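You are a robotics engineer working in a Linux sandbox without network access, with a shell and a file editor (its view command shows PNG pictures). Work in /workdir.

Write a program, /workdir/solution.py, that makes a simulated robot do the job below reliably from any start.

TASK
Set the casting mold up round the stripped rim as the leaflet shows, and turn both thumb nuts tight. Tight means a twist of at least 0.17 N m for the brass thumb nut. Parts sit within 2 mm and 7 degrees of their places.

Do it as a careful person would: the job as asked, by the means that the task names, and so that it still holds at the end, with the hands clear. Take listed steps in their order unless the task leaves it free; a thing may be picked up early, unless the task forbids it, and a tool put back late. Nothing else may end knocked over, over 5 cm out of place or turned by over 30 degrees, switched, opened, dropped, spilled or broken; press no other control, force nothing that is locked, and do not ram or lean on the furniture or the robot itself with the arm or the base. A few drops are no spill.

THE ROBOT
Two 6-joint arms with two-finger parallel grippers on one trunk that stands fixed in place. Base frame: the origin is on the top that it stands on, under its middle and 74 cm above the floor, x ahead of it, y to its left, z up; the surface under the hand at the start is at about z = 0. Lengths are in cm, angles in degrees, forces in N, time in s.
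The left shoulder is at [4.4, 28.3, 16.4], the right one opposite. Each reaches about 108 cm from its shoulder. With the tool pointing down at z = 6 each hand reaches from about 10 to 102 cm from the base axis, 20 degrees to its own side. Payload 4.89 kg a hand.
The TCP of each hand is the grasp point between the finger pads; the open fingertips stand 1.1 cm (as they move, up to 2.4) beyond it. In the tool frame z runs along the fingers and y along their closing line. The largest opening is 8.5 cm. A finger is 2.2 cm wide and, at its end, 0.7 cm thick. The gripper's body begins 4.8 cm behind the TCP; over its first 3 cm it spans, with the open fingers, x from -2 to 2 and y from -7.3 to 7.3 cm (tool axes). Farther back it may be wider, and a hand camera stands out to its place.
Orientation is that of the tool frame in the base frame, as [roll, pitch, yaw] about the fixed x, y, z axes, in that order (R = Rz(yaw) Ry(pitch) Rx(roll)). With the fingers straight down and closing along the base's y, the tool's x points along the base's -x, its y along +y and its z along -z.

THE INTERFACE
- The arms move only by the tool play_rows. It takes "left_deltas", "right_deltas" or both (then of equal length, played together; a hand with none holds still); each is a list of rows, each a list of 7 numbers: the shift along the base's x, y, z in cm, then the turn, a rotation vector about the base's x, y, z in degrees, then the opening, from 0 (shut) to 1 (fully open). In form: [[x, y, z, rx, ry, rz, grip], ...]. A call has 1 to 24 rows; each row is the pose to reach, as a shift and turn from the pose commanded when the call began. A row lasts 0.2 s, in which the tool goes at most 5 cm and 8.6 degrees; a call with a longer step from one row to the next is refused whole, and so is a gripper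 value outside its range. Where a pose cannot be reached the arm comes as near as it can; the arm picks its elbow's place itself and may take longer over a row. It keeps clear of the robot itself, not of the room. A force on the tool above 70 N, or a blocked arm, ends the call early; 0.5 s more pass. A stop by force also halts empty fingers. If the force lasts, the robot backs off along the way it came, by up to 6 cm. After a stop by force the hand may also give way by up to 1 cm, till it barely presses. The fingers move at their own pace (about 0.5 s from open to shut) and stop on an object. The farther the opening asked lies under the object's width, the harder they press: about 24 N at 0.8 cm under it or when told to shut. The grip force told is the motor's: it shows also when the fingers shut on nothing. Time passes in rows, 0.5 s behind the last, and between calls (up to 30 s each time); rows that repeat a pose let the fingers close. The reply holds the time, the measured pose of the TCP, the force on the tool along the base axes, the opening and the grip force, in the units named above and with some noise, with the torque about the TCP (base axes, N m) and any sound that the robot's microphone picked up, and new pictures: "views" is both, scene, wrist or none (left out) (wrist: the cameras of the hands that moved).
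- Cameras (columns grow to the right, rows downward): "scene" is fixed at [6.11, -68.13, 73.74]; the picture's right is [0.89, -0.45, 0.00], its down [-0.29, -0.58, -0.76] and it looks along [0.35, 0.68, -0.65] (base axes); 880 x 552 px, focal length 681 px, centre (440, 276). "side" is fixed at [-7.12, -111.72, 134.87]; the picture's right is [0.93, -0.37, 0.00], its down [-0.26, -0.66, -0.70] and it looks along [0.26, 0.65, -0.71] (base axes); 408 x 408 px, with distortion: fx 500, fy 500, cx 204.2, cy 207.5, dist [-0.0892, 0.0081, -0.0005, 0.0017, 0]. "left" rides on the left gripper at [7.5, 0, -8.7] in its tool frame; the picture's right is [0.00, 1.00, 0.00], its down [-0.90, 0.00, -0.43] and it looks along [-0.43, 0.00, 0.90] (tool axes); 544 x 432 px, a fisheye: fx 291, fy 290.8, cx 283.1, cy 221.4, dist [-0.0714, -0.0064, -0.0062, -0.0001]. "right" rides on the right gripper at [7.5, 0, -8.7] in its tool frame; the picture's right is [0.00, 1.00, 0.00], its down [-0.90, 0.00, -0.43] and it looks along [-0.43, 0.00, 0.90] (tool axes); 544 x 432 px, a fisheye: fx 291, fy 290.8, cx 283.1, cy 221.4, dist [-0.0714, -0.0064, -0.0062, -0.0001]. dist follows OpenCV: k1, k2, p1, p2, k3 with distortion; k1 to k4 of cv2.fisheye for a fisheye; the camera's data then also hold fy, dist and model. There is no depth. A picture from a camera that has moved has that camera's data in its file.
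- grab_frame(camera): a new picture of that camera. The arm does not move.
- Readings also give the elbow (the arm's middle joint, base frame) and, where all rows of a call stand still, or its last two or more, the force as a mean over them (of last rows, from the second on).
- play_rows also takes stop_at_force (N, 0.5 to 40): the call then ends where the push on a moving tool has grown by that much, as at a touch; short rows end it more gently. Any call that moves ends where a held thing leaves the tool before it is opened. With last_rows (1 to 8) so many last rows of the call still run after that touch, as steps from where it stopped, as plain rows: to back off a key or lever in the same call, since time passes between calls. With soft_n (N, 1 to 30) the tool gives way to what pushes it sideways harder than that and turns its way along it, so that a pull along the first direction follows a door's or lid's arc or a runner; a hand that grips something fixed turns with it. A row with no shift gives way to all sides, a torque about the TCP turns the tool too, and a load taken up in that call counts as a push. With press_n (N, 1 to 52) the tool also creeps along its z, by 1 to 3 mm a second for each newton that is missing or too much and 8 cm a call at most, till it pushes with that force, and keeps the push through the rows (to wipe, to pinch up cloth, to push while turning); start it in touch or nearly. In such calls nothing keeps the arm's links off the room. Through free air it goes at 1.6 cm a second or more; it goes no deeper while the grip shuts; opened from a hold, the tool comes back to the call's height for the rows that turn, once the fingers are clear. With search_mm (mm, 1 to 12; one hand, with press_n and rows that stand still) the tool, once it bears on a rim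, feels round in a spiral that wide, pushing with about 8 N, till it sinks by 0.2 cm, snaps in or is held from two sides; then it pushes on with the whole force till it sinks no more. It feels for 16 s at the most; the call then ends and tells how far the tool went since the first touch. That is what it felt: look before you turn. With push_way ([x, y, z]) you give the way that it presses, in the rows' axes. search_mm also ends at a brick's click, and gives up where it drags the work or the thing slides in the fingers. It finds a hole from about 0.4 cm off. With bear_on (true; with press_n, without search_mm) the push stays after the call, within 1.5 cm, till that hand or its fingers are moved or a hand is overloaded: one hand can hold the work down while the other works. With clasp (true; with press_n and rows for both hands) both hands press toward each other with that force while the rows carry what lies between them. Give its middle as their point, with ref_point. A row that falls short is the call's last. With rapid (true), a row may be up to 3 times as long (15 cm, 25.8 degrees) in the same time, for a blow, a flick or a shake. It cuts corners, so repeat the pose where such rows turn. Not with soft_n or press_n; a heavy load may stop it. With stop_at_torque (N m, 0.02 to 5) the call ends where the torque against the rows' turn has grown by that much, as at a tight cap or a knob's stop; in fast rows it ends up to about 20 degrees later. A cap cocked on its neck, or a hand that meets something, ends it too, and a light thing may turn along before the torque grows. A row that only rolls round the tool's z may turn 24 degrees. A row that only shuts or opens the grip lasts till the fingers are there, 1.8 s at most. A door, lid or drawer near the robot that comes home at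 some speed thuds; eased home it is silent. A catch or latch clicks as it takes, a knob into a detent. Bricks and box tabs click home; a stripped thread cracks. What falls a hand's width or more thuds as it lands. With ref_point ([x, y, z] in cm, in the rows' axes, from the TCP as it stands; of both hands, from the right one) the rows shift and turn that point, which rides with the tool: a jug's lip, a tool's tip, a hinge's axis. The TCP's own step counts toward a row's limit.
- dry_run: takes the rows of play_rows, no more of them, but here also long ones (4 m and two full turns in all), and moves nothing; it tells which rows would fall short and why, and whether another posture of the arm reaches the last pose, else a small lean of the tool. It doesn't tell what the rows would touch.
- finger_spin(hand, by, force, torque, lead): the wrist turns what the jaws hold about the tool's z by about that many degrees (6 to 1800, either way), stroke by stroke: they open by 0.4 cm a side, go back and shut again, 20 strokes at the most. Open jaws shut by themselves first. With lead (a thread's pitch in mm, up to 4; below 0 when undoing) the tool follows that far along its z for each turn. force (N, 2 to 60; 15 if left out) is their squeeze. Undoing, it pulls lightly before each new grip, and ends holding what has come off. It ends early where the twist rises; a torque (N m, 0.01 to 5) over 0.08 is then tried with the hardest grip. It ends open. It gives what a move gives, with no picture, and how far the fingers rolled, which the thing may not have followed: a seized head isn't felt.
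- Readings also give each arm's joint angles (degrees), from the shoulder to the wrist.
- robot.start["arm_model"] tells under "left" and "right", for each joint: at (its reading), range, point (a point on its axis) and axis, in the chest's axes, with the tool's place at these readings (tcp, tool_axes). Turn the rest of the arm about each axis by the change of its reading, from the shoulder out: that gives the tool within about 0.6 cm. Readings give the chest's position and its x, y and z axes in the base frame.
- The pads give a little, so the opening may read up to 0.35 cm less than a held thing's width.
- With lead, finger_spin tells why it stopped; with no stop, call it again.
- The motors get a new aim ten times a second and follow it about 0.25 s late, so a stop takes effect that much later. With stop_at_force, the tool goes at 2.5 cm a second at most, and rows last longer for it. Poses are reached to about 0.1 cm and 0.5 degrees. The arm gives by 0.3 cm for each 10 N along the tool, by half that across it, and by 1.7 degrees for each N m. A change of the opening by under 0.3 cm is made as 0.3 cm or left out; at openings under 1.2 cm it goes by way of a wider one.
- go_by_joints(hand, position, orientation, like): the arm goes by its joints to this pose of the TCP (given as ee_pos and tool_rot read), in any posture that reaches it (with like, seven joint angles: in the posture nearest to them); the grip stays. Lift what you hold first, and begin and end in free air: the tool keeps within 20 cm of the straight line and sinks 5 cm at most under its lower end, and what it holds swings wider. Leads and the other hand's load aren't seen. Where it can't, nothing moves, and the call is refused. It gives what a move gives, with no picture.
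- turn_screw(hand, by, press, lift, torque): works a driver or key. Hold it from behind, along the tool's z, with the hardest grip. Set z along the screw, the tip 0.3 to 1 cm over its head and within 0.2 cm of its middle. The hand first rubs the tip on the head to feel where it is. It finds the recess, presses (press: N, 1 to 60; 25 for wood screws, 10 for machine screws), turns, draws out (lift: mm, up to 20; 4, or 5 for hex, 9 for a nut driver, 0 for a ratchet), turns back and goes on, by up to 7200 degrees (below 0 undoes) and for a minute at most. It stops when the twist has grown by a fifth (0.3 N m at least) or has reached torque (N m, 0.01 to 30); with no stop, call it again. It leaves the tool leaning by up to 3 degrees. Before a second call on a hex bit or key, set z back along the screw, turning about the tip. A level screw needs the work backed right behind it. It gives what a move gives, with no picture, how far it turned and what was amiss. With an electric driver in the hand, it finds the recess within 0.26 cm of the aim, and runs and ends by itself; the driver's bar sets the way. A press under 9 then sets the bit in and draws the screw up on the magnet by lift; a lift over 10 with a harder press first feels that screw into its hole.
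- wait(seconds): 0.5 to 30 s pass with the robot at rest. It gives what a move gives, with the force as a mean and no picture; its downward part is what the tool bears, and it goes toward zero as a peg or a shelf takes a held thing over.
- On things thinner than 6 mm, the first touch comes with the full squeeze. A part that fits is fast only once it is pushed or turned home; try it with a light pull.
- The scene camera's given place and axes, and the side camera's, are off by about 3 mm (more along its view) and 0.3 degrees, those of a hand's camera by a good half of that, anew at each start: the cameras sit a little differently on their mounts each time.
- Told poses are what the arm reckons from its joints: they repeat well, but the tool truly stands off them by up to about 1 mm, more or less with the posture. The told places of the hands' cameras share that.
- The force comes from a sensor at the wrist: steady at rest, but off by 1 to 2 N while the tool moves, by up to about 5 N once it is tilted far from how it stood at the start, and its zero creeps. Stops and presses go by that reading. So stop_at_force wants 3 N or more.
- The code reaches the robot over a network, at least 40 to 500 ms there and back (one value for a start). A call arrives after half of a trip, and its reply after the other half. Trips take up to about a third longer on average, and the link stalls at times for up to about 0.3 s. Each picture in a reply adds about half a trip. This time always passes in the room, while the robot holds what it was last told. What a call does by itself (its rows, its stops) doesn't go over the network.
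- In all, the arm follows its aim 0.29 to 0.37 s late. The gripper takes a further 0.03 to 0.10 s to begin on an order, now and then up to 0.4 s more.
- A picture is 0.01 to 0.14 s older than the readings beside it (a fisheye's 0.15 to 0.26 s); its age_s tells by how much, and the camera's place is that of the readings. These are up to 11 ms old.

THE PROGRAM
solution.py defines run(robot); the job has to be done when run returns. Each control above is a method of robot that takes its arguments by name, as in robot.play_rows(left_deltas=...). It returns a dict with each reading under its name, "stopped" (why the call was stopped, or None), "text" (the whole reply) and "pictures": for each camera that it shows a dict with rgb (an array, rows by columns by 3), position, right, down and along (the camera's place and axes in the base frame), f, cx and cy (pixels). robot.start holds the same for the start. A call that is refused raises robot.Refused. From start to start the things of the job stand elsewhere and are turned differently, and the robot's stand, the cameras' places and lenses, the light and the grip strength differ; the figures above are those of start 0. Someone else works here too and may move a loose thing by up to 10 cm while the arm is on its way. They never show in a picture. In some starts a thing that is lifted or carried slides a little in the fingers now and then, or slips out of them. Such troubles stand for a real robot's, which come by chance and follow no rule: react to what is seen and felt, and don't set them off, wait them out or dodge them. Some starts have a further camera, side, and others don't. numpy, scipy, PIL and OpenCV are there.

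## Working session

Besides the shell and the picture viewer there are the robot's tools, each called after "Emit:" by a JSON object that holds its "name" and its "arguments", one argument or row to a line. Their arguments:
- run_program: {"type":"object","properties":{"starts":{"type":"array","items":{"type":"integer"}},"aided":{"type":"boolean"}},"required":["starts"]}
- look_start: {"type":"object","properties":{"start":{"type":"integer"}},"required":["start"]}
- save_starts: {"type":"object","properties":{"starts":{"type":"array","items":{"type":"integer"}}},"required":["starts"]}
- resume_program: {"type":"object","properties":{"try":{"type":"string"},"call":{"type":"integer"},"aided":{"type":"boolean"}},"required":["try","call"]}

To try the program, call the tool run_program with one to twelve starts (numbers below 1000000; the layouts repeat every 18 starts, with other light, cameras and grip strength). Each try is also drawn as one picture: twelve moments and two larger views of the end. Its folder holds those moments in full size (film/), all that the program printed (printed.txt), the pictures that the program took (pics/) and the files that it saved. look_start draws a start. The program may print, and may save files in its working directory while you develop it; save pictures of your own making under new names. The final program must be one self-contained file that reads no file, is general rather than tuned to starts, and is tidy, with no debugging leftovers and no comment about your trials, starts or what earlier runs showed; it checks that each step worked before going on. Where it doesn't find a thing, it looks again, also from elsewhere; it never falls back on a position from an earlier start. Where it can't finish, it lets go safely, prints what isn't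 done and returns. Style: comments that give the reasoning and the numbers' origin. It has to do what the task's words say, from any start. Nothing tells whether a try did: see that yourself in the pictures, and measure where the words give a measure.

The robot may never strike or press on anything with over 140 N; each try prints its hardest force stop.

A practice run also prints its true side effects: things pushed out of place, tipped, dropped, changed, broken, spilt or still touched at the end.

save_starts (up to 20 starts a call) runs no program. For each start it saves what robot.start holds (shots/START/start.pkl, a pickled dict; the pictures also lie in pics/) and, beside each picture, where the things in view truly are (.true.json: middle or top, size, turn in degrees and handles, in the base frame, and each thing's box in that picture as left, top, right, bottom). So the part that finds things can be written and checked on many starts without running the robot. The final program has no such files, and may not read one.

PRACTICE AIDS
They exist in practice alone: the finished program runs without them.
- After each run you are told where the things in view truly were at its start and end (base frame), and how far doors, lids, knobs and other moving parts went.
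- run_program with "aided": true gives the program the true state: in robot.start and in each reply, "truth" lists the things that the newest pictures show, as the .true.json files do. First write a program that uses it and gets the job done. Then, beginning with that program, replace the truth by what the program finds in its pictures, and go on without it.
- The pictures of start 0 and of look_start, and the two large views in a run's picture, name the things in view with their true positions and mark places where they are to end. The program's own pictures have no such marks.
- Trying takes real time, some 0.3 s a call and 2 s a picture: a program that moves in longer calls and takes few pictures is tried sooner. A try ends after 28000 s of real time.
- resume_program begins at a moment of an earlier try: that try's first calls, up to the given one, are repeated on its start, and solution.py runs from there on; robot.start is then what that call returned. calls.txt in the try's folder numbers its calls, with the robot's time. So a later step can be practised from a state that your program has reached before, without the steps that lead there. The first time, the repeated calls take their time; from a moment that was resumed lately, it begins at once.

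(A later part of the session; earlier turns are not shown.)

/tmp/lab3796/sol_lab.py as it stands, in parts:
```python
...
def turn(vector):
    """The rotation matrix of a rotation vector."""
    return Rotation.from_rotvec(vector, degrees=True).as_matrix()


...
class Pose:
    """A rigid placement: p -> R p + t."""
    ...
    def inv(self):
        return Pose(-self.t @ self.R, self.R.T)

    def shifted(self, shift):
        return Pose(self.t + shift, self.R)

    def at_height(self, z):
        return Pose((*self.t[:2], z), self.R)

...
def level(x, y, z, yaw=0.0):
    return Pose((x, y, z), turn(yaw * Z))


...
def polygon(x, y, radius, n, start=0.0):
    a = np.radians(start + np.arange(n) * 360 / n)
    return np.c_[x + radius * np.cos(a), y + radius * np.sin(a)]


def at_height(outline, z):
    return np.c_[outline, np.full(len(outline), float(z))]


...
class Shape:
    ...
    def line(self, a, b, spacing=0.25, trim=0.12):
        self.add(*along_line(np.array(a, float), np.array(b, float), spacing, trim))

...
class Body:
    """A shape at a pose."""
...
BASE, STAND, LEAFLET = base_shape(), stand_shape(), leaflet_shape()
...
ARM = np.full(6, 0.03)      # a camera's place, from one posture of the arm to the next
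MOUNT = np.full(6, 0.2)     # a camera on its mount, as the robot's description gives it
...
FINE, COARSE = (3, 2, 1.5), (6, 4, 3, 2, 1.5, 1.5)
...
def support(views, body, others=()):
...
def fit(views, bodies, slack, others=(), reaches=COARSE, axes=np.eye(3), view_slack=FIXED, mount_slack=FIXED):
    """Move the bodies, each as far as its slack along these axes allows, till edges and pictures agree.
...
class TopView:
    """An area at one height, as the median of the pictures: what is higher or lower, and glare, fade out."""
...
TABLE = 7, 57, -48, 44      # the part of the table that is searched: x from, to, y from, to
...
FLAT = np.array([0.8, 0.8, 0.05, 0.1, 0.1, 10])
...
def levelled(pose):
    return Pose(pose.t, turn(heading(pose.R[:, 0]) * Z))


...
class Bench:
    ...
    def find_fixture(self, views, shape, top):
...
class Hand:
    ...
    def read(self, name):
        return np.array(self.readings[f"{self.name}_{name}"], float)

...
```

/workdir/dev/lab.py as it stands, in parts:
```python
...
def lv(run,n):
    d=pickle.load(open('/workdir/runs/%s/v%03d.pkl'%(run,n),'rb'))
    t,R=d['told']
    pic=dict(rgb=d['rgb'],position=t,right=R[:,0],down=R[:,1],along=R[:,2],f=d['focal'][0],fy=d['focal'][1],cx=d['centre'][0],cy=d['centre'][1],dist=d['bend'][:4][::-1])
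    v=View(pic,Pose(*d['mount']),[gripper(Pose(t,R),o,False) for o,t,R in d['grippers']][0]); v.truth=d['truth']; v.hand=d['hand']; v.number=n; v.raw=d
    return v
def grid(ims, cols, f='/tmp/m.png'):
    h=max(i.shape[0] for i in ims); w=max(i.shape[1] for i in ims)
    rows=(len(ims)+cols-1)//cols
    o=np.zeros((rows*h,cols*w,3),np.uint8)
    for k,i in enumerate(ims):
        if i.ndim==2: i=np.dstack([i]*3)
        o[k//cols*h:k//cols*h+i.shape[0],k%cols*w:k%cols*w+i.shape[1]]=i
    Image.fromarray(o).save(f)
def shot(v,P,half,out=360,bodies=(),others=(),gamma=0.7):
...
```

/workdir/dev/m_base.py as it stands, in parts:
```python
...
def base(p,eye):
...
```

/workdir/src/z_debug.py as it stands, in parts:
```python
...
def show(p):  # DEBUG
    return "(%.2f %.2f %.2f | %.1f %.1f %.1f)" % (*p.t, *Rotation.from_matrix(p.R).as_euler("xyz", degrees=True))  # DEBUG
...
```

```bash
cd /workdir; cut -c1-220 runs/018_start0/printed.txt | sed -n 1,100p
```

```text
== 0 plate clock None view 0 cpu 0
mount left (-0.13 0.05 0.06 | -0.2 0.1 -0.1) (38.27 -3.99 0.60 | -0.1 0.0 -90.1) 0.80
bench base (38.18 -4.04 0.65 | -0.0 0.0 -90.0) stand (30.21 22.40 0.61 | -0.1 0.0 -90.1) leaflet (51.40 -4.00 0.60 | 0.0 0.0 0.0) board x 17.4
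   SHORT_WALL 25.2 22.4; SHORT_WALL 28.5 22.4; LONG_WALL 31.9 22.3; LONG_WALL 35.3 22.4; PLATE 44.2 14.4; FRAME 42.7 -27.0; CONE 16.3 14.7; RIM 21.8 -15.7 t180; NUT 24.7 -26.2; NUT 34.8 -28.2; DOME 16.6 -9.8; DOME 26.1 -
  find 13 PLATE guesses 2 ['1.46/0.86 t0', '1.36/0.86free t0']
  part (44.27 14.47 0.56 | -0.0 -0.0 -90.1) over seat inf
  grip left (44.29 14.49 2.68 | -179.9 -0.1 89.8) width 5.9 5.92 [-0.6  0.   0.4] up None
plate: the left hand: stopped in row 6 (left hand): the held thing left the tool; the commanded pose is now the measured one
== 0 plate clock 75.8 view 15 cpu 16
  find 16 PLATE guesses 4 ['1.48/0.88 t0', '1.38/0.88free t0']
  find 19 PLATE guesses 2 ['1.44/0.85 t0', '1.33/0.84free t0']
  part (44.37 14.51 0.54 | 0.0 0.1 -90.2) over seat inf
  grip left (44.38 14.47 2.75 | -179.8 -0.2 89.7) width 5.9 5.92 [-0.4 -0.2  1. ] up None
  in hand 22 [-0.05  0.03  0.01] tilt 0.2 ['131/221', '63/221', '39/221', '33/230']
  base 22 (38.32 -4.01 0.62 | 0.1 -0.1 -90.0) 0.78
  down [-0.04 -0.03  0.1 ] short -0.10 (38.25 -4.04 3.95 | -179.8 -0.2 89.7)
== 0 plate clock 114.8 view 22 cpu 18
  base 23 (38.27 -3.98 0.59 | -0.1 0.0 -90.0) 0.79
  find 23 PLATE guesses 2 ['1.31/0.72 t1', '1.30/0.71 t1']
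  part (38.27 -3.99 1.68 | 0.1 -0.2 -90.2) over seat 0.12
== 1 dome clock 121.7 view 25 cpu 19
  find 26 DOME guesses 2 ['1.34/0.82 t0', '1.24/0.83free t3']
  part (26.16 -14.27 0.65 | -0.0 0.0 0.1) over seat inf
  grip left (26.22 -14.23 3.39 | 180.0 -0.1 54.9) width 1.4 1.36 [ 0.  -0.6  0.3] up None
  in hand 29 [-0.02  0.02 -0.03] tilt 0.1 ['21/41', '15/43', '13/44', '20/45']
  base 29 (38.31 -3.96 0.60 | -0.0 0.1 -89.9) 0.78
  down [ 0.   -0.   -0.07] short 0.07 (40.10 -0.85 5.78 | 179.9 -0.2 -119.9)
== 1 dome clock 152.6 view 29 cpu 20
  base 30 (38.29 -4.00 0.60 | -0.1 -0.0 -90.1) 0.79
  find 30 DOME guesses 2 ['1.42/0.82 t1', '1.41/0.81 t1']
  part (40.19 -0.77 2.97 | 0.9 -0.6 -90.3) over seat 0.02
== 2 dome clock 159.6 view 32 cpu 21
  find 33 DOME guesses 2 ['1.39/0.80 t0', '1.32/0.83free t2']
  part (16.62 -9.82 0.05 | 0.0 -0.0 -0.1) over seat inf
  grip left (16.60 -9.81 3.18 | -179.9 -0.2 -148.7) width 1.4 1.33 [-0.4 -0.2  0.1] up None
  in hand 36 [-0.04 -0.06  0.23] tilt 0.3 ['31/36', '34/37', '17/42', '15/46']
  base 36 (38.30 -3.97 0.61 | 0.0 0.1 -90.1) 0.79
  down [-0.04  0.    0.2 ] short -0.20 (36.52 -0.76 6.18 | -179.8 -0.4 -60.6)
== 2 dome clock 187.5 view 36 cpu 22
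  base 37 (38.29 -3.98 0.58 | -0.1 -0.0 -90.0) 0.80
  find 37 DOME guesses 2 ['1.45/0.83 t1', '1.45/0.83 t1']
  part (36.60 -0.77 3.02 | 1.1 0.3 -90.0) over seat 0.04
== 3 rim clock 195.7 view 39 cpu 22
  find 40 RIM guesses 2 ['1.48/0.89 t0', '1.31/0.82free t2']
  part (21.77 -15.69 0.77 | 0.0 -0.0 0.3) over seat inf
  grip left (21.78 -15.65 3.46 | -179.9 -0.1 -147.8) width 3.5 3.53 [-0.5  0.   0.4] up None
  in hand 43 [-0.02 -0.04  0.11] tilt 0.1 ['171/213', '66/213', '58/217', '57/217']
  base 43 (38.29 -3.97 0.59 | -0.1 -0.0 -90.0) 0.74
  down [ 0.03 -0.04 -0.07] short 0.07 (38.37 -3.56 5.87 | 180.0 -0.2 -90.0)
== 3 rim clock 222.5 view 43 cpu 24
  base 44 (38.29 -3.98 0.59 | -0.1 -0.0 -90.0) 0.78
  find 44 RIM guesses 2 ['1.48/0.89 t1', '1.47/0.89 t1']
  part (38.40 -3.56 3.17 | 0.2 0.9 -90.0) over seat 0.18
== 4 cone clock 229.8 view 46 cpu 24
  find 47 CONE guesses 2 ['1.37/0.79 t0', '1.27/0.78free t0']
  part (16.28 14.71 0.05 | -0.0 -0.0 0.0) over seat inf
  grip left (16.29 14.76 4.00 | 179.9 -0.1 -124.3) width 2.4 2.33 [-0.2  0.1  0. ] up None
  in hand 50 [ 0.04 -0.04 -0.01] tilt 0.6 ['65/107', '54/105', '29/97', '23/105']
  base 50 (38.28 -3.95 0.59 | 0.0 0.0 -90.1) 0.73
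  down [-0.    0.08 -0.07] short 0.07 (38.24 -6.97 7.00 | -179.9 0.2 -90.1)
== 4 cone clock 256.8 view 50 cpu 25
  base 51 (38.27 -3.99 0.59 | -0.2 0.0 -90.0) 0.78
  find 51 CONE guesses 2 ['1.38/0.86 t0']
  part (38.26 -7.02 3.05 | -0.3 0.1 -90.0) over seat 0.06
== 5 short wall clock 264.4 view 53 cpu 26
  find 54 SHORT_WALL guesses 17 ['none: 1.31 0.94 col 0.74 bad 1 flat 0']
  find 57 SHORT_WALL guesses 20 ['0.94/0.55free t16', '0.88/0.50 t0', '0.87/0.51 t0']
  find 60 SHORT_WALL guesses 25 ['none: 0.93 0.55 col 0.77 bad 2 flat 0']
short wall: it is not where it was seen
== 5 short wall clock 294.3 view 62 cpu 36
bench base (38.18 -4.05 0.65 | -0.1 0.0 -90.0) stand (30.21 22.39 0.61 | -0.0 0.1 -90.1) leaflet (51.40 -3.80 0.60 | 0.0 0.0 0.0) board x 17.4
   SHORT_WALL 25.2 22.4; SHORT_WALL 28.5 22.3; LONG_WALL 31.9 22.3; LONG_WALL 35.3 22.4; FRAME 42.6 -27.0; NUT 24.7 -26.1; NUT 34.8 -28.2
  find 70 SHORT_WALL guesses 21 ['1.17/0.70 t0']
  part (28.63 22.44 1.99 | -0.1 -0.0 -90.0) over seat inf
  grip left (28.68 22.48 7.40 | 179.7 0.0 -179.9) width 5.7 4.87 [-0.4 -0.7  4. ] up None
short wall: the fingers didn't get it
== 5 short wall clock 346.1 view 72 cpu 45
  find 73 SHORT_WALL guesses 19 ['0.92/0.55 t0', '0.81/0.50free t1']
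  part (28.68 23.06 2.00 | -0.1 0.1 -89.8) over seat inf
  grip left (28.78 23.10 7.40 | 179.6 0.1 -179.8) width 5.7 4.87 [-0.5 -0.1  4.9] up None
short wall: the fingers didn't get it
== 5 short wall clock 365.7 view 75 cpu 48
  find 76 SHORT_WALL guesses 30 ['0.87/0.51 t90', '0.79/0.52free t2']
mount right (0.04 0.09 -0.21 | -0.3 0.2 0.2) (38.28 -3.99 0.60 | -0.0 -0.1 -90.1) 0.83
  find 84 SHORT_WALL guesses 27 ['none: 1.13 0.75 col 0.78 bad 1 flat 0']
  find 87 SHORT_WALL guesses 24 ['none: 0.80 0.43 col 0.74 bad 0 flat 0']
short wall: it is not where it was seen
== 5 short wall clock 431.9 view 89 cpu 60
bench base (38.26 -3.99 0.60 | -0.1 0.0 -90.1) stand (30.29 22.53 0.62 | -0.0 0.1 -90.0) leaflet (51.60 -4.20 0.60 | 0.0 0.0 0.0) board x 17.6
   SHORT_WALL 25.2 22.5; SHORT_WALL 28.6 22.7; LONG_WALL 32.0 22.5; LONG_WALL 35.4 22.5; FRAME 42.7 -27.0; NUT 24.7 -26.2; NUT 34.8 -28.2
  find 97 SHORT_WALL guesses 2 ['1.18/0.75 t0']
  part (28.61 22.66 1.73 | -0.0 0.0 -90.5) over seat inf
  grip right (28.66 22.77 7.44 | -179.3 -0.1 -0.2) width 5.7 4.71 [-0.3 -0.4  2.4] up None
short wall: the fingers didn't get it
== 5 short wall clock 484.7 view 99 cpu 67
  find 100 SHORT_WALL guesses 23 ['0.85/0.51 t0']
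  part (28.59 22.73 1.86 | 0.0 -0.0 -90.0) over seat inf
  grip right (28.60 22.76 7.43 | -179.5 0.0 0.1) width 5.7 4.8 [-1.  -0.3  1.2] up None
short wall: the fingers didn't get it
== 5 short wall clock 504.4 view 102 cpu 71
```

```bash
cd /workdir; cut -c1-220 runs/018_start6/printed.txt | sed -n 1,26p; grep dry runs/018_start6/trace.txt | head
```

```text
== 0 plate clock None view 0 cpu 0
mount left (0.08 0.17 0.01 | 0.1 0.0 0.2) (38.28 -4.14 0.39 | 0.1 -0.0 -90.3) 0.72
bench base (38.22 -4.17 0.43 | -0.0 -0.1 -90.2) stand (30.30 22.33 0.43 | -0.0 0.0 -90.1) leaflet (51.40 -4.40 0.60 | 0.0 0.0 0.0) board x 17.6
   SHORT_WALL 25.2 22.4; SHORT_WALL 28.6 22.4; LONG_WALL 32.0 22.3; LONG_WALL 35.4 22.3; PLATE 44.4 25.2; FRAME 19.3 -27.5; CONE 35.4 -26.5; RIM 41.4 -18.9 t180; NUT 42.7 -27.9; NUT 18.5 -15.1; DOME 31.0 6.0; DOME 36.0 -
  find 13 PLATE guesses 2 ['1.41/0.80 t0', '1.31/0.80free t1']
  part (44.42 25.45 0.31 | 0.0 -0.1 117.3) over seat inf
  grip left (44.38 25.45 2.66 | 179.8 -0.1 117.1) width 5.9 5.92 [-0.2 -0.3  0.7] up [0. 0. 1.]
  put down (45.00 25.00 0.60 | -0.0 -0.0 -62.7) tool (44.99 25.02 2.95 | -180.0 -0.0 117.3) picky True
  touched at -0.24 5.92 [ 0.1  0.1 -0.2]
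== 0 plate clock 85.3 view 15 cpu 16
  find 16 PLATE guesses 2 ['1.43/0.82 t0', '1.33/0.81free t1']
  part (45.02 25.00 0.30 | 0.0 -0.0 117.1) over seat inf
  grip left (45.03 25.03 2.71 | 179.9 0.0 117.1) width 5.9 5.92 [-0.2  0.1  1.6] up [0. 0. 1.]
  put down (45.00 25.00 0.60 | -0.0 -0.0 -62.9) tool (44.99 25.02 3.01 | -180.0 0.0 117.1) picky True
  touched at -0.25 5.92 [0.3 0.2 0.5]
== 0 plate clock 110.2 view 18 cpu 18
  find 19 PLATE guesses 2 ['1.37/0.76 t0', '1.25/0.73free t1']
  part (45.02 25.00 0.31 | 0.0 0.0 116.9) over seat inf
  grip left (45.06 25.02 2.66 | 179.9 0.0 117.1) width 5.9 5.92 [-0.5  0.2  1.4] up [0. 0. 1.]
  put down (45.00 25.00 0.60 | -0.0 0.0 -63.1) tool (45.00 25.00 2.95 | -180.0 -0.0 116.9) picky True
  touched at -0.25 5.92 [-0.2  0.4 -0.1]
== 0 plate clock 134.8 view 21 cpu 18
  find 22 PLATE guesses 2 ['1.38/0.77 t0', '1.28/0.77free t1']
  part (44.98 25.00 0.31 | 0.0 -0.0 116.9) over seat inf
  grip left (45.03 25.01 2.67 | 179.8 0.0 117.1) width 5.9 5.92 [ 0.2 -0.4  1.7] up [0. 0. 1.]
  put down (45.00 25.00 0.60 | 0.0 0.0 116.9) tool (45.00 24.99 2.96 | -180.0 0.0 116.9) picky True
```

```bash
cd /workdir; cat dev/lab.py; sed -n 1,60p dev/l35.py
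```

```text
import sys, pickle, glob, types, os
os.environ["OMP_NUM_THREADS"]=os.environ["OPENBLAS_NUM_THREADS"]="1"
sys.path.insert(0,'/workdir/dev')
from PIL import Image
_src=''.join(open(f).read() for f in sorted(glob.glob('/workdir/src/[a-y]_*.py')))+open('/workdir/src/z_debug.py').read()
os.makedirs("/tmp/lab%d"%os.getpid(),exist_ok=True); open("/tmp/lab%d/sol_lab.py"%os.getpid(),"w").write(_src); sys.path.insert(0,"/tmp/lab%d"%os.getpid())
from sol_lab import *
import sol_lab as S
def lv(run,n):
    d=pickle.load(open('/workdir/runs/%s/v%03d.pkl'%(run,n),'rb'))
    t,R=d['told']
    pic=dict(rgb=d['rgb'],position=t,right=R[:,0],down=R[:,1],along=R[:,2],f=d['focal'][0],fy=d['focal'][1],cx=d['centre'][0],cy=d['centre'][1],dist=d['bend'][:4][::-1])
    v=View(pic,Pose(*d['mount']),[gripper(Pose(t,R),o,False) for o,t,R in d['grippers']][0]); v.truth=d['truth']; v.hand=d['hand']; v.number=n; v.raw=d
    return v
def grid(ims, cols, f='/tmp/m.png'):
    h=max(i.shape[0] for i in ims); w=max(i.shape[1] for i in ims)
    rows=(len(ims)+cols-1)//cols
    o=np.zeros((rows*h,cols*w,3),np.uint8)
    for k,i in enumerate(ims):
        if i.ndim==2: i=np.dstack([i]*3)
        o[k//cols*h:k//cols*h+i.shape[0],k%cols*w:k%cols*w+i.shape[1]]=i
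    Image.fromarray(o).save(f)
def shot(v,P,half,out=360,bodies=(),others=(),gamma=0.7):
    q=v.project(np.array(P,float)); k=2*half/out
    M=np.array([[k,0,q[0]-half],[0,k,q[1]-half]])
    im=cv2.warpAffine(v.image,M,(out,out),flags=cv2.INTER_CUBIC|cv2.WARP_INVERSE_MAP)
    im=np.ascontiguousarray((255*(np.clip(im,0,255)/255)**gamma).astype(np.uint8))
    for b in bodies:
        p,px,n=v.edges(b,[o for o in (*bodies,*others) if o is not b])
        if len(p)<1: continue
        off,st=v.nearest_edge(px,n,1.5)
        for a,o,s in zip(px,off,st):
            cv2.circle(im,tuple(((a-q+half)/k).round().astype(int).tolist()),1,(0,255,0) if abs(o)<0.8 and s>2.5 else (255,0,255),-1)
    cv2.putText(im,str(getattr(v,'number','')),(3,14),0,0.5,(255,255,255),1)
    return im

NAMES = {'green pattern plate': 'PLATE', 'stripped master rim': 'RIM', 'red pouring cone': 'CONE', 'yellow register dome': 'DOME', 'long mold wall': 'LONG_WALL',
        'short mold wall': 'SHORT_WALL', 'black clamp frame': 'FRAME', 'brass thumb nut': 'NUT', 'mold base': 'BASE', 'slotted wall stand': 'STAND'}
def survey(start, run='006'):
    vs=[]; truth=[]
    for k in range(3):
        for h in ('left','right'):
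            d=pickle.load(open('/workdir/runs/%s_start%d/s%d_%s.pkl'%(run,start,k,h),'rb'))
            r=d['reading'] if 'reading' in d else d
            g=[gripper(Pose(r[n+'_ee_pos'],Rotation.from_euler('xyz',r[n+'_tool_rot'],degrees=True).as_matrix()),r[n+'_width'],False) for n in (h,)][0]
            vs.append(View(d,Pose(),g)); vs[-1].hand=h
            for t in d['truth']:
                if not any(t['name']==u['name'] and np.linalg.norm(np.array(t['centre'])-u['centre'])<0.5 for u in truth): truth.append(t)
    return vs,truth
from lab import *
import time
for start in map(int,sys.argv[1:]):
    vs,truth=survey(start); b=Bench(); t0=time.time()
    b.find_fixtures(vs); t1=time.time(); GUESSES.clear(); b.find_parts(vs)
    out=[]
    for t in truth:
        if NAMES.get(t['name']) in (None,'BASE','STAND'): continue
        sh=SHAPES[NAMES[t['name']]]; c=[p for p in b.loose if p.shape is sh]
        p=min(c,key=lambda p:apart(p.middle,np.array(t['centre'])),default=None)
        g=[g for g in GUESSES if p and apart(g[5].middle,p.middle)<0.01 and g[5].shape is sh]
        bad=p is None or apart(p.middle,np.array(t['centre']))>0.6 or abs(p.pose.tilt-t['tilt'])>20 and sh in ROUND+(PLATE,)
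        out.append(('!!' if bad else '')+NAMES[t['name']][:3]+(' %.2f'%g[-1][1] if g else '')+(' %s/%s t%.0f/%.0f'%(p and p.middle.round(1),t['centre'],p.pose.tilt if p else -1,t['tilt']) if bad else ''))
    print(start,'t %.0f %.0f'%(t1-t0,time.time()-t1),len(GUESSES),' '.join(out),flush=True)
```

```bash
cd /workdir; cat > dev/l40.py <<'E'
from lab import *
run=sys.argv[1]
for n in range(1,16):
    v=lv(run,n)
    b=Body(BASE,level(38.3,-4,0.6,-90))
    v.pose=v.told
    if n in (8,9,10,11,12): print(n,show(v.told),support([v],b),v.focal,v.centre,v.bend)
vs=[lv(run,n) for n in range(8,13)]
for start in ((38.3,-4,0.6,-90),):
  for zs in (0.05,1e-3):
    for reaches in ((7,5,4,3,2,1.5,1.5),(10,8,7,5,4,3,2,1.5,1.5)):
        for v in vs: v.pose=v.told
        b=Body(BASE,level(*start)); sl=FLAT.copy(); sl[2]=zs
        m=fit(vs,[b],[sl],(),reaches,view_slack=ARM,mount_slack=MOUNT)
        print(zs,reaches,show(m),show(b.pose),support(vs,b).share,[show((v.told@m).inv()@v.pose) for v in vs][:5])
grid([shot(v,b.middle,130,420,[b]) for v in vs],3)
E
cd dev; python3 l40.py 018_start6; cat ../shots/6/*.true.json 2>/dev/null | head -c 600; ls ../shots/6 ../shots/6/*
```

```text
8 (32.99 -10.28 23.93 | 154.5 0.2 139.7) Support(good=np.int64(232), seen=503) [291.  290.8] [283.1 221.4] [-1.00e-04 -6.20e-03 -6.40e-03 -7.14e-02  1.00e+00]
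9 (30.37 -2.96 23.93 | 154.5 -0.0 80.1) Support(good=np.int64(249), seen=557) [291.  290.8] [283.1 221.4] [-1.00e-04 -6.20e-03 -6.40e-03 -7.14e-02  1.00e+00]
10 (38.09 -5.86 25.29 | 179.4 -0.1 0.2) Support(good=np.int64(217), seen=516) [291.  290.8] [283.1 221.4] [-1.00e-04 -6.20e-03 -6.40e-03 -7.14e-02  1.00e+00]
11 (38.07 3.51 23.90 | 154.6 -0.1 -0.1) Support(good=np.int64(207), seen=468) [291.  290.8] [283.1 221.4] [-1.00e-04 -6.20e-03 -6.40e-03 -7.14e-02  1.00e+00]
12 (46.38 5.53 21.19 | 139.6 0.0 -40.2) Support(good=np.int64(231), seen=521) [291.  290.8] [283.1 221.4] [-1.00e-04 -6.20e-03 -6.40e-03 -7.14e-02  1.00e+00]
0.05 (7, 5, 4, 3, 2, 1.5, 1.5) (0.04 0.38 -0.16 | 0.1 0.2 0.1) (38.32 -4.04 0.60 | 0.0 0.0 -90.0) 0.8500196309383589 ['(0.00 0.01 0.00 | 0.0 -0.0 -0.0)', '(0.01 -0.01 0.01 | 0.0 0.0 0.0)', '(-0.02 0.01 -0.00 | -0.0 -0.0 0.0)', '(-0.01 0.01 0.01 | 0.0 0.0 0.0)', '(0.01 -0.01 -0.02 | 0.0 0.0 -0.0)']
0.05 (10, 8, 7, 5, 4, 3, 2, 1.5, 1.5) (0.04 0.38 -0.16 | 0.1 0.2 0.1) (38.32 -4.04 0.60 | 0.0 0.0 -90.0) 0.8500196309383589 ['(0.00 0.01 0.00 | 0.0 -0.0 -0.0)', '(0.01 -0.01 0.01 | 0.0 0.0 0.0)', '(-0.02 0.01 -0.00 | -0.0 -0.0 0.0)', '(-0.01 0.01 0.01 | -0.0 0.0 0.0)', '(0.01 -0.01 -0.02 | 0.0 0.0 -0.0)']
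0.001 (7, 5, 4, 3, 2, 1.5, 1.5) (0.04 0.38 -0.16 | 0.1 0.2 0.1) (38.32 -4.04 0.60 | 0.0 0.0 -90.0) 0.8496270121711818 ['(0.00 0.01 0.00 | 0.0 -0.0 -0.0)', '(0.01 -0.01 0.01 | 0.0 0.0 0.0)', '(-0.02 0.01 -0.00 | -0.0 -0.0 0.0)', '(-0.01 0.01 0.01 | 0.0 0.0 0.0)', '(0.01 -0.01 -0.02 | 0.0 0.0 -0.0)']
0.001 (10, 8, 7, 5, 4, 3, 2, 1.5, 1.5) (0.04 0.38 -0.16 | 0.1 0.2 0.1) (38.32 -4.04 0.60 | 0.0 0.0 -90.0) 0.8496270121711818 ['(0.00 0.01 0.00 | 0.0 -0.0 -0.0)', '(0.01 -0.01 0.01 | 0.0 0.0 0.0)', '(-0.02 0.01 -0.00 | -0.0 -0.0 0.0)', '(-0.01 0.01 0.01 | 0.0 0.0 0.0)', '(0.01 -0.01 -0.02 | 0.0 0.0 -0.0)']
../shots/6/start.pkl

../shots/6:
pics
start.pkl

../shots/6/pics:
000_left.json
000_left.png
000_left.true.json
000_right.json
000_right.png
000_right.true.json
000_scene.json
000_scene.png
000_scene.true.json
000_side.json
000_side.png
000_side.true.json
```

```bash
cd /workdir; cat > dev/l41.py <<'E'
from lab import *
import time
rng=np.random.default_rng(1)
FL=FLAT.copy(); FL[2]=1e-3
def plain(vs,b0,Rs,reaches,sl):
    b=Body(BASE,b0)
    for v in vs: v.pose=v.told
    m=fit(vs,[b],[sl],(),reaches,view_slack=ARM,mount_slack=MOUNT); return m,b
def multi(vs,b0,Rs):
    out=[]
    for sh in at_height(np.vstack([(0,0),polygon(0,0,0.4,6)]),0):
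        b=Body(BASE,b0.shifted((Rs@sh)*(1,1,0)))
        for v in vs: v.pose=v.told@Pose(sh)
        m=Pose(sh)@fit(vs,[b],[FL],(),COARSE,view_slack=ARM,mount_slack=MOUNT)
        out.append((support(vs,b).share,m,b))
    return max(out,key=lambda o:o[0])[1:]
res=collections.defaultdict(list)
for run in sys.argv[1:]:
    vs=[lv(run,n) for n in range(8,13)]; Rs=lv(run,1).told.R
    m0,b=plain(vs,level(38.3,-4,0.6,-90),Rs,(7,5,4,3,2,1.5,1.5),FL); true=[v.told@m0 for v in vs]; print(run,show(m0),show(b.pose))
    for k in range(7):
        e=Pose(rng.normal(0,1,3)*(0.3,0.3,0.4),turn(rng.normal(0,0.2,3)))
        for v,t in zip(vs,true): v.told=t@e.inv()
        sv=[lv(run,n) for n in range(1,8)]
        for v in sv: v.told=v.pose=v.told@m0@e.inv()
        bb=Bench(); top=TopView(sv,TABLE,1.8,0.2); base=bb.find_fixture(sv,BASE,top)
        if not base: print('nobase',show(e)); continue
        b0=levelled(base.pose).at_height(0.6); line=[]
        for name,f in (('old',lambda:plain(vs,b0,Rs,(7,5,4,3,2,1.5,1.5),FLAT)),('wide',lambda:plain(vs,b0,Rs,(12,10,8,7,6,5,4,3,2,1.5,1.5),FL)),('multi',lambda:multi(vs,b0,Rs))):
            t0=time.time(); m,b=f(); err=np.abs(m.t-e.t).max(); res[name].append(err<0.04); line.append('%s %.2f (%.0fs)'%(name,err,time.time()-t0))
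        print(show(e),show(base.pose),line,flush=True)
print({k:sum(v) for k,v in res.items()})
E
cd dev; (python3 l41.py 018_start6 018_start0 > /tmp/a.txt &  python3 l41.py 018_start5 018_start15 > /tmp/b.txt; wait); cat /tmp/a.txt /tmp/b.txt
```

```text
018_start6 (0.04 0.38 -0.16 | 0.1 0.2 0.1) (38.32 -4.04 0.60 | 0.0 0.0 -90.0)
(0.10 0.25 0.13 | -0.3 0.2 0.1) (37.87 -4.32 0.55 | -0.1 -0.2 -90.0) ['old 0.29 (1s)', 'wide 0.01 (1s)', 'multi 0.02 (5s)']
(-0.16 0.17 0.15 | 0.1 0.0 0.1) (38.12 -3.94 0.64 | 0.0 -0.1 -89.9) ['old 0.02 (1s)', 'wide 0.01 (1s)', 'multi 0.02 (4s)']
(-0.22 -0.05 -0.19 | 0.1 0.0 -0.1) (38.51 -3.87 0.51 | 0.0 -0.0 -90.1) ['old 0.01 (1s)', 'wide 0.01 (1s)', 'multi 0.00 (4s)']
(-0.23 -0.08 0.00 | -0.1 0.3 0.2) (38.34 -4.05 0.60 | -0.0 -0.2 -89.9) ['old 0.02 (1s)', 'wide 0.01 (1s)', 'multi 0.01 (3s)']
(-0.81 -0.57 -0.07 | -0.1 0.0 0.0) (38.80 -3.30 0.70 | -0.0 -0.1 -90.0) ['old 0.60 (1s)', 'wide 0.41 (1s)', 'multi 0.64 (3s)']
(0.64 -0.33 -0.15 | 0.4 0.1 0.1) (38.92 -4.82 0.65 | 0.2 -0.1 -89.9) ['old 0.54 (1s)', 'wide 0.50 (1s)', 'multi 0.40 (3s)']
(-0.15 -0.49 0.07 | 0.0 -0.2 -0.1) (38.75 -3.75 0.79 | 0.0 0.1 -90.1) ['old 0.34 (1s)', 'wide 0.02 (1s)', 'multi 0.02 (3s)']
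018_start0 (-0.13 0.05 0.05 | -0.2 0.1 -0.1) (38.27 -3.99 0.60 | -0.1 0.0 -90.1)
(-0.02 -0.28 -0.04 | 0.0 0.0 -0.1) (38.47 -4.01 0.72 | -0.0 0.0 -90.1) ['old 0.00 (1s)', 'wide 0.00 (1s)', 'multi 0.00 (3s)']
(0.18 0.27 0.13 | -0.2 0.1 -0.1) (37.79 -4.31 0.63 | -0.1 -0.0 -90.1) ['old 0.37 (1s)', 'wide 0.01 (1s)', 'multi 0.01 (3s)']
(0.26 -0.32 0.37 | -0.0 -0.2 -0.1) (38.33 -4.12 0.97 | -0.0 0.1 -90.0) ['old 0.05 (1s)', 'wide 0.05 (1s)', 'multi 0.04 (3s)']
(0.02 0.08 -0.39 | -0.2 0.0 -0.1) (38.13 -4.08 0.36 | -0.1 0.0 -90.1) ['old 0.02 (1s)', 'wide 0.00 (1s)', 'multi 0.01 (3s)']
(0.07 0.23 -0.66 | 0.1 0.2 -0.1) (38.28 -4.28 0.19 | -0.0 -0.1 -90.1) ['old 0.03 (1s)', 'wide 0.01 (1s)', 'multi 0.01 (4s)']
(-0.24 0.23 0.10 | 0.2 -0.1 -0.3) (38.06 -3.72 0.68 | 0.1 0.1 -90.2) ['old 0.21 (1s)', 'wide 0.02 (1s)', 'multi 0.02 (4s)']
(-0.03 -0.13 0.31 | 0.0 -0.3 -0.2) (38.21 -3.76 0.89 | 0.0 0.2 -90.1) ['old 0.02 (1s)', 'wide 0.02 (1s)', 'multi 0.04 (4s)']
{'old': np.int64(7), 'wide': np.int64(11), 'multi': np.int64(10)}
018_start5 (0.11 -0.00 -0.38 | -0.2 0.1 -0.1) (38.35 -4.01 0.60 | 0.0 -0.0 -90.1)
(0.10 0.25 0.13 | -0.3 0.2 0.1) (37.87 -4.29 0.56 | -0.1 -0.2 -90.1) ['old 0.23 (1s)', 'wide 0.00 (1s)', 'multi 0.00 (5s)']
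(-0.16 0.17 0.15 | 0.1 0.0 0.1) (38.12 -3.90 0.64 | 0.0 -0.1 -90.0) ['old 0.02 (1s)', 'wide 0.01 (1s)', 'multi 0.01 (5s)']
(-0.22 -0.05 -0.19 | 0.1 0.0 -0.1) (38.51 -3.83 0.51 | 0.1 -0.1 -90.1) ['old 0.01 (1s)', 'wide 0.01 (1s)', 'multi 0.01 (5s)']
(-0.23 -0.08 0.00 | -0.1 0.3 0.2) (38.34 -4.01 0.60 | -0.0 -0.2 -90.0) ['old 0.01 (1s)', 'wide 0.01 (1s)', 'multi 0.01 (3s)']
(-0.81 -0.57 -0.07 | -0.1 0.0 0.0) (38.80 -3.27 0.70 | -0.0 -0.1 -90.1) ['old 0.62 (1s)', 'wide 0.40 (1s)', 'multi 0.62 (3s)']
(0.64 -0.33 -0.15 | 0.4 0.1 0.1) (38.93 -4.79 0.66 | 0.2 -0.2 -90.0) ['old 0.50 (1s)', 'wide 0.56 (1s)', 'multi 0.47 (3s)']
(-0.15 -0.49 0.07 | 0.0 -0.2 -0.1) (38.75 -3.72 0.79 | 0.0 0.1 -90.2) ['old 0.30 (1s)', 'wide 0.01 (1s)', 'multi 0.02 (3s)']
018_start15 (-0.01 0.03 -0.05 | -0.1 0.1 -0.1) (38.27 -3.99 0.60 | 0.0 0.0 -89.9)
(-0.02 -0.28 -0.04 | 0.0 0.0 -0.1) (38.50 -3.98 0.71 | -0.0 0.0 -90.0) ['old 0.01 (1s)', 'wide 0.01 (1s)', 'multi 0.01 (3s)']
(0.18 0.27 0.13 | -0.2 0.1 -0.1) (37.82 -4.28 0.62 | -0.1 -0.0 -90.0) ['old 0.26 (1s)', 'wide 0.01 (1s)', 'multi 0.01 (4s)']
(0.26 -0.32 0.37 | -0.0 -0.2 -0.1) (38.35 -4.09 0.96 | -0.0 0.2 -89.9) ['old 0.05 (1s)', 'wide 0.05 (1s)', 'multi 0.05 (3s)']
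(0.02 0.08 -0.39 | -0.2 0.0 -0.1) (38.16 -4.04 0.35 | -0.1 0.0 -90.0) ['old 0.02 (0s)', 'wide 0.01 (1s)', 'multi 0.01 (3s)']
(0.07 0.23 -0.66 | 0.1 0.2 -0.1) (38.30 -4.24 0.18 | -0.0 -0.1 -90.0) ['old 0.03 (1s)', 'wide 0.01 (1s)', 'multi 0.01 (4s)']
(-0.24 0.23 0.10 | 0.2 -0.1 -0.3) (38.08 -3.69 0.67 | 0.1 0.1 -90.1) ['old 0.26 (1s)', 'wide 0.02 (1s)', 'multi 0.02 (4s)']
(-0.03 -0.13 0.31 | 0.0 -0.3 -0.2) (38.24 -3.73 0.88 | 0.0 0.2 -90.0) ['old 0.03 (1s)', 'wide 0.03 (1s)', 'multi 0.04 (4s)']
{'old': np.int64(7), 'wide': np.int64(11), 'multi': np.int64(10)}
```

```bash
cd /workdir; python3 - <<'E'
s=open('dev/l41.py').read()
s=s.replace("res=collections","""def incr(vs,b0,Rs,reaches):
    vs=[vs[k] for k in (1,0,3,2,4)]; b=Body(BASE,b0); m=Pose()
    for c in range(1,6):
        for v in vs: v.pose=v.told@m
        b.pose=levelled(b.pose).at_height(0.6)
        m=m@fit(vs[:c],[b],[FL],(),reaches,view_slack=ARM,mount_slack=MOUNT)
    return m,b
res=collections""")
s=s.replace("(('old',lambda:plain(vs,b0,Rs,(7,5,4,3,2,1.5,1.5),FLAT)),","(('incr6',lambda:incr(vs,b0,Rs,COARSE)),").replace("('multi',lambda:multi(vs,b0,Rs))","('incr12',lambda:incr(vs,b0,Rs,(12,10,8,6,4,3,2,1.5,1.5)))")
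s=s.replace("'%s %.2f (%.0fs)'%(name,err,time.time()-t0)","'%s %.2f sh %.2f v %.2f'%(name,err,support(vs,b).share,max(np.linalg.norm(((v.told@m).inv()@v.pose).t) for v in vs))").replace("print(show(e),show(base.pose),line","print(e.t.round(2),line").replace("err<0.04","err<0.06")
open('dev/l41.py','w').write(s)
E
cd dev; (python3 l41.py 018_start6 018_start0 > /tmp/a.txt &  python3 l41.py 018_start5 018_start15 > /tmp/b.txt; wait); cat /tmp/a.txt; tail -1 /tmp/b.txt
```

```text
018_start6 (0.04 0.38 -0.16 | 0.1 0.2 0.1) (38.32 -4.04 0.60 | 0.0 0.0 -90.0)
[0.1  0.25 0.13] ['incr6 0.01 sh 0.85 v 0.03', 'wide 0.01 sh 0.85 v 0.02', 'incr12 0.01 sh 0.85 v 0.03']
[-0.16  0.17  0.15] ['incr6 0.01 sh 0.85 v 0.03', 'wide 0.01 sh 0.85 v 0.03', 'incr12 0.01 sh 0.85 v 0.03']
[-0.22 -0.05 -0.19] ['incr6 0.02 sh 0.85 v 0.03', 'wide 0.01 sh 0.85 v 0.03', 'incr12 0.02 sh 0.85 v 0.03']
[-0.23 -0.08  0.  ] ['incr6 0.01 sh 0.85 v 0.03', 'wide 0.01 sh 0.85 v 0.03', 'incr12 0.01 sh 0.85 v 0.03']
[-0.81 -0.57 -0.07] ['incr6 0.72 sh 0.57 v 0.12', 'wide 0.41 sh 0.62 v 0.24', 'incr12 0.02 sh 0.85 v 0.03']
[ 0.64 -0.33 -0.15] ['incr6 0.39 sh 0.55 v 0.07', 'wide 0.50 sh 0.52 v 0.14', 'incr12 0.02 sh 0.85 v 0.03']
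[-0.15 -0.49  0.07] ['incr6 0.35 sh 0.60 v 0.12', 'wide 0.02 sh 0.85 v 0.03', 'incr12 0.01 sh 0.85 v 0.03']
018_start0 (-0.13 0.05 0.05 | -0.2 0.1 -0.1) (38.27 -3.99 0.60 | -0.1 0.0 -90.1)
[-0.02 -0.28 -0.04] ['incr6 0.02 sh 0.80 v 0.02', 'wide 0.00 sh 0.80 v 0.03', 'incr12 0.01 sh 0.80 v 0.02']
[0.18 0.27 0.13] ['incr6 0.01 sh 0.80 v 0.02', 'wide 0.01 sh 0.80 v 0.02', 'incr12 0.01 sh 0.80 v 0.02']
[ 0.26 -0.32  0.37] ['incr6 0.05 sh 0.80 v 0.02', 'wide 0.05 sh 0.80 v 0.02', 'incr12 0.05 sh 0.80 v 0.03']
[ 0.02  0.08 -0.39] ['incr6 0.01 sh 0.80 v 0.02', 'wide 0.00 sh 0.80 v 0.03', 'incr12 0.01 sh 0.80 v 0.02']
[ 0.07  0.23 -0.66] ['incr6 0.01 sh 0.80 v 0.02', 'wide 0.01 sh 0.80 v 0.03', 'incr12 0.01 sh 0.80 v 0.02']
[-0.24  0.23  0.1 ] ['incr6 0.01 sh 0.80 v 0.02', 'wide 0.02 sh 0.80 v 0.02', 'incr12 0.01 sh 0.80 v 0.02']
[-0.03 -0.13  0.31] ['incr6 0.02 sh 0.80 v 0.02', 'wide 0.02 sh 0.80 v 0.02', 'incr12 0.02 sh 0.80 v 0.02']
{'incr6': np.int64(11), 'wide': np.int64(12), 'incr12': np.int64(14)}
{'incr6': np.int64(11), 'wide': np.int64(12), 'incr12': np.int64(14)}
```

```bash
cd /workdir; cut -c1-170 runs/018_start5/printed.txt | grep -v "^  base" | sed -n 1,135p
```

```text
== 0 plate clock None view 0 cpu 0
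mount left (0.11 -0.01 -0.38 | -0.2 0.1 -0.1) (38.35 -4.01 0.60 | 0.0 -0.0 -90.1) 0.85
bench base (38.31 -4.05 0.60 | 0.0 -0.1 -90.1) stand (30.38 22.48 0.55 | -0.1 0.0 -90.1) leaflet (51.40 -3.40 0.60 | 0.0 0.0 0.0) board x 17.8
   SHORT_WALL 25.3 22.5; SHORT_WALL 28.7 22.5; LONG_WALL 32.1 22.5; LONG_WALL 35.5 22.5; PLATE 43.1 20.9; FRAME 38.7 -27.9; CONE 16.2 22.1 t80; RIM 29.7 -5.6 t180; NUT 29
  find 13 PLATE guesses 2 ['1.44/0.84 t0', '1.34/0.85free t0']
  part (43.08 20.88 0.54 | -0.0 0.1 -178.1) over seat inf
  grip left (43.12 20.87 2.76 | 179.9 0.0 -177.9) width 5.9 5.91 [-0.5  0.2  1. ] up None
  in hand 16 [-0.06  0.02  0.52] tilt 0.6 ['73/222', '151/221', '152/221', '59/230']
  down [ 0.03 -0.02  0.03] short -0.03 (38.37 -4.02 4.50 | -180.0 -0.5 -90.1)
== 0 plate clock 104.1 view 16 cpu 20
  find 17 PLATE guesses 2 ['1.41/0.81 t0', '1.40/0.81 t0']
  part (38.42 -4.04 1.74 | 0.1 -0.1 -90.3) over seat 0.04
== 1 dome clock 112.8 view 19 cpu 21
  find 20 DOME guesses 17 ['1.39/0.85 t93', '1.38/0.84 t93', '1.38/0.84 t93']
  part (14.25 1.85 0.71 | -180.0 -87.0 -68.1) over seat inf
  grip left (15.19 -0.51 2.42 | -179.8 -53.1 111.9) width 1.4 1.35 [-1.9 -2.2  0.9] up [0. 0. 1.]
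  put down (22.00 2.00 0.60 | 0.0 0.0 51.9) tool (23.13 3.45 3.05 | -180.0 39.9 51.9) picky True
  touched at 0.15 1.35 [0.5 0.1 1.4]
== 1 dome clock 147.9 view 22 cpu 23
  find 23 DOME guesses 2 ['1.50/0.96 t0', '1.40/0.96free t1']
  part (22.02 2.04 0.66 | 0.0 0.0 52.1) over seat inf
  grip left (22.02 2.12 3.39 | 179.9 0.2 25.2) width 1.4 1.35 [0.3 0.3 0.5] up None
  in hand 26 [-0.03 -0.01 -0.06] tilt 0.8 ['30/47', '20/46', '14/45', '18/45']
  down [ 0.04  0.02 -0.03] short 0.03 (40.16 -0.92 5.71 | -179.7 0.7 -120.7)
== 1 dome clock 182.1 view 26 cpu 23
  find 27 DOME guesses 2 ['1.46/0.85 t1', '1.46/0.85 t1']
  part (40.24 -0.81 2.98 | 1.6 -0.7 -90.1) over seat 0.00
== 2 dome clock 189.9 view 29 cpu 24
  find 30 DOME guesses 2 ['1.51/0.94 t0', '1.42/0.95free t1']
  part (24.63 -21.69 0.64 | 0.0 -0.0 -0.0) over seat inf
  grip left (24.65 -21.66 3.32 | 179.8 -0.3 -150.8) width 1.4 1.39 [0.5 0.  0.7] up None
  in hand 33 [-0.04 -0.01 -0.02] tilt 0.4 ['41/46', '22/45', '18/44', '20/44']
  down [-0.05 -0.03 -0.38] short 0.38 (36.59 -0.78 6.05 | 180.0 -1.1 -59.6)
  search [-0.14  0.19  0.04] short -0.04 True 1.35
== 2 dome clock 224.5 view 33 cpu 25
  find 34 DOME guesses 2 ['1.55/0.93 t1', '1.54/0.92 t1']
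  part (36.48 -0.82 3.03 | 1.7 0.6 -89.9) over seat 0.04
== 3 rim clock 233.6 view 36 cpu 26
  find 37 RIM guesses 2 ['1.50/0.93 t0', '1.40/0.93free t1']
  part (29.72 -5.61 0.72 | 0.0 -0.0 0.1) over seat inf
  grip left (29.70 -5.59 3.42 | -180.0 0.1 -152.9) width 3.5 3.46 [0.1 0.3 0.5] up None
  in hand 40 [-0.01  0.01  0.  ] tilt 0.5 ['196/228', '94/228', '90/228', '81/230']
  down [-0.03 -0.01 -0.04] short 0.04 (38.31 -3.60 5.76 | 179.9 -0.2 -105.2)
== 3 rim clock 263.0 view 40 cpu 27
  find 41 RIM guesses 2 ['1.47/0.92 t1', '1.47/0.92 t1']
  part (38.30 -3.56 3.13 | 0.6 0.4 -90.2) over seat 0.14
== 4 cone clock 270.9 view 43 cpu 28
mount right (-0.08 0.01 -0.04 | -0.2 0.1 0.1) (38.24 -4.01 0.64 | -0.1 -0.0 -90.3) 0.84
  find 49 CONE guesses 46 ['1.19/0.62 t80', '1.19/0.62 t80', '1.18/0.61 t80']
  part (17.66 22.15 0.84 | 0.0 -80.0 3.1) over seat inf
  grip right (14.37 21.93 3.17 | 179.8 -39.9 3.4) width 2.4 2.31 [-0.5  0.2  1.4] up [0. 0. 1.]
  put down (22.00 8.00 0.60 | -0.0 0.0 3.1) tool (23.72 8.09 4.25 | 180.0 40.1 3.1) picky True
  touched at 0.09 2.31 [-1.1  0.   1.3]
== 4 cone clock 349.1 view 51 cpu 34
  find 52 CONE guesses 2 ['1.31/0.74 t0', '1.20/0.73free t1']
  part (21.94 7.94 0.72 | 0.0 -0.0 3.2) over seat inf
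  grip right (21.90 7.97 4.70 | 180.0 0.1 -27.6) width 2.4 2.31 [-0.2 -0.3  0.4] up None
  in hand 55 [0.05 0.01 0.01] tilt 0.4 ['78/99', '49/100', '38/100', '41/101']
  down [ 0.05 -0.01 -0.07] short 0.07 (38.25 -7.10 7.12 | 179.7 0.8 -90.4)
== 4 cone clock 378.1 view 55 cpu 35
  find 56 CONE guesses 2 ['1.40/0.86 t0', '1.39/0.85 t0']
  part (38.18 -7.12 3.13 | 0.1 -0.2 -90.4) over seat 0.08
== 5 short wall clock 385.9 view 58 cpu 35
  find 59 SHORT_WALL guesses 36 ['0.92/0.53 t0', '0.92/0.53 t0']
  find 62 SHORT_WALL guesses 24 ['0.85/0.62free t2', '0.84/0.55 t0']
  part (25.29 22.47 1.73 | -2.3 0.5 89.8) over seat inf
  grip right (24.99 22.56 7.97 | -177.5 -0.4 -90.2) width 0.5 0.0 [-0.1  0.   0.3] up [0. 0. 1.]
short wall: the fingers didn't get it
== 5 short wall clock 425.6 view 64 cpu 50
  find 65 SHORT_WALL guesses 18 ['0.85/0.54 t0']
  part (25.11 22.53 2.04 | 0.0 -0.0 -89.8) over seat inf
  grip right (25.06 22.61 8.75 | -179.9 0.3 -89.8) width 0.5 0.0 [-0.4  0.3  0.5] up [0. 0. 1.]
short wall: the fingers didn't get it
== 5 short wall clock 450.3 view 67 cpu 57
  find 68 SHORT_WALL guesses 28 ['none: 0.81 0.37 col 0.69 bad 0 flat 1']
  find 71 SHORT_WALL guesses 19 ['1.10/0.67 t0', '0.95/0.64free t1']
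  part (25.10 22.45 1.82 | -0.0 -0.0 89.9) over seat inf
  grip right (25.11 22.52 7.30 | -179.8 0.3 -180.0) width 5.7 5.45 [-0.3 -0.5  4.9] up None
short wall: it slipped out of the fingers
== 5 short wall clock 489.9 view 73 cpu 71
  find 74 SHORT_WALL guesses 21 ['1.02/0.57 t0', '1.01/0.56 t0', '0.99/0.57free t1']
  find 77 SHORT_WALL guesses 25 ['none: 0.77 0.25 col 0.84 bad 0 flat 1']
  find 80 SHORT_WALL guesses 25 ['none: 1.06 0.77 col 0.59 bad 1 flat 0']
short wall: it is not where it was seen
== 5 short wall clock 522.9 view 82 cpu 83
bench base (38.21 -4.05 0.62 | -0.1 -0.0 -90.3) stand (30.33 22.54 0.59 | -0.1 0.1 -90.2) leaflet (51.40 -4.20 0.60 | 0.0 0.0 0.0) board x 17.6
   SHORT_WALL 25.3 22.7; SHORT_WALL 28.6 22.5; LONG_WALL 32.0 22.5; LONG_WALL 35.4 22.5; FRAME 38.5 -27.9; NUT 29.5 -21.6; NUT 17.8 -7.1
  find 90 SHORT_WALL guesses 2 ['1.31/0.89 t0']
  part (28.56 22.44 1.77 | -0.1 0.0 -90.3) over seat inf
  grip right (28.57 22.40 7.04 | 179.8 -0.2 179.7) width 5.7 5.68 [-0.7 -0.5  2.7] up None
  in hand 93 [-0.11  0.    0.76] tilt 0.4 ['114/161', '124/161', '131/161', '76/161']
  down [-0.02  0.   -0.29] short -0.41 (38.28 1.22 8.18 | -179.7 -0.4 -90.3)
== 5 short wall clock 593.0 view 93 cpu 91
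  find 94 SHORT_WALL guesses 2 ['1.21/0.79 t0', '1.07/0.63 t0']
  part (38.25 1.25 1.84 | -0.1 0.0 -0.4) over seat 0.01
== 6 short wall clock 600.9 view 96 cpu 92
  find 97 SHORT_WALL guesses 40 ['none: 1.03 0.90 col 0.21 bad 1 flat 0']
  find 100 SHORT_WALL guesses 2 ['1.29/0.89 t0']
  part (25.18 22.58 1.74 | 0.0 0.0 -90.5) over seat inf
  grip right (25.17 22.56 6.92 | 179.9 -0.3 179.7) width 5.7 5.68 [-0.9  0.2  1.6] up None
  in hand 103 [-0.1  -0.04  0.71] tilt 0.4 ['122/153', '140/155', '141/156', '67/161']
  down [-0.01 -0.   -0.26] short -0.44 (38.30 -9.21 8.00 | -179.9 -0.8 89.7)
== 6 short wall clock 648.7 view 103 cpu 98
  find 104 SHORT_WALL guesses 2 ['1.42/0.85 t1', '1.42/0.84 t1']
  part (38.22 -9.17 1.84 | 0.9 0.1 -0.4) over seat 0.01
== 7 long wall clock 656.8 view 106 cpu 99
  find 107 LONG_WALL guesses 16 ['1.03/0.55 t0']
  part (35.37 22.47 1.94 | -0.0 0.0 -90.3) over seat inf
  grip right (35.29 22.48 7.38 | -179.8 -0.2 89.5) width 0.5 0.53 [-0.8  0.   0.9] up None
  in hand 110 [-0.   -0.01  0.9 ] tilt 0.4 ['111/168', '120/171', '122/165', '126/164']
  down [-0.01 -0.04 -3.77] short 3.77 (41.50 -4.05 11.96 | -179.7 -0.6 89.5)
  search [0.02 0.   0.02] short -0.02 True 0.53
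== 7 long wall clock 712.5 view 110 cpu 104
  find 111 LONG_WALL guesses 2 ['1.49/0.95 t0', '1.49/0.95 t0']
  part (41.55 -3.96 1.84 | -0.2 -0.1 -90.7) over seat 0.02
== 8 long wall clock 720.6 view 113 cpu 105
  find 114 LONG_WALL guesses 28 ['1.11/0.64 t0']
  part (32.00 22.49 1.77 | -0.1 0.0 -90.6) over seat inf
  grip right (31.99 22.53 7.32 | -179.6 -0.2 89.3) width 0.5 0.53 [-1.   0.1  1.1] up None
  in hand 117 [-0.04 -0.04  1.07] tilt 0.3 ['82/148', '90/125', '91/124', '99/134']
  down [ 0.    0.02 -3.63] short 3.63 (35.02 -3.84 12.08 | -179.8 -0.2 89.7)
  search [-0.05  0.03  0.33] short -0.33 True 0.49
== 8 long wall clock 763.2 view 117 cpu 111
  find 118 LONG_WALL guesses 2 ['1.39/0.85 t1']
  part (35.01 -3.89 1.93 | 0.8 -0.1 -90.0) over seat 0.08
== 9 frame clock 771.5 view 120 cpu 112
  find 121 FRAME guesses 2 ['1.40/0.88 t0', '1.29/0.88free t0']
  part (38.66 -27.86 0.71 | -0.1 0.0 86.7) over seat inf
  grip right (38.64 -27.92 2.11 | 179.9 0.1 86.7) width 8.2 8.18 [-0.7  0.1  1.3] up None
  in hand 124 [-0.03 -0.04 -0.04] tilt 0.3 ['252/299', '176/303', '160/314', '123/319']
  down [ 0.05  0.05 -1.85] short 1.85 (38.35 -4.14 9.40 | -179.9 -0.3 89.5)
  search [ 0.05 -0.05 -0.16] short 0.16 True 8.18
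== 9 frame clock 808.1 view 124 cpu 113
  find 125 FRAME guesses 2 ['1.42/0.90 t0', '1.42/0.90 t0']
  part (38.20 -4.07 6.31 | -0.1 0.2 -90.5) over seat 0.09
```

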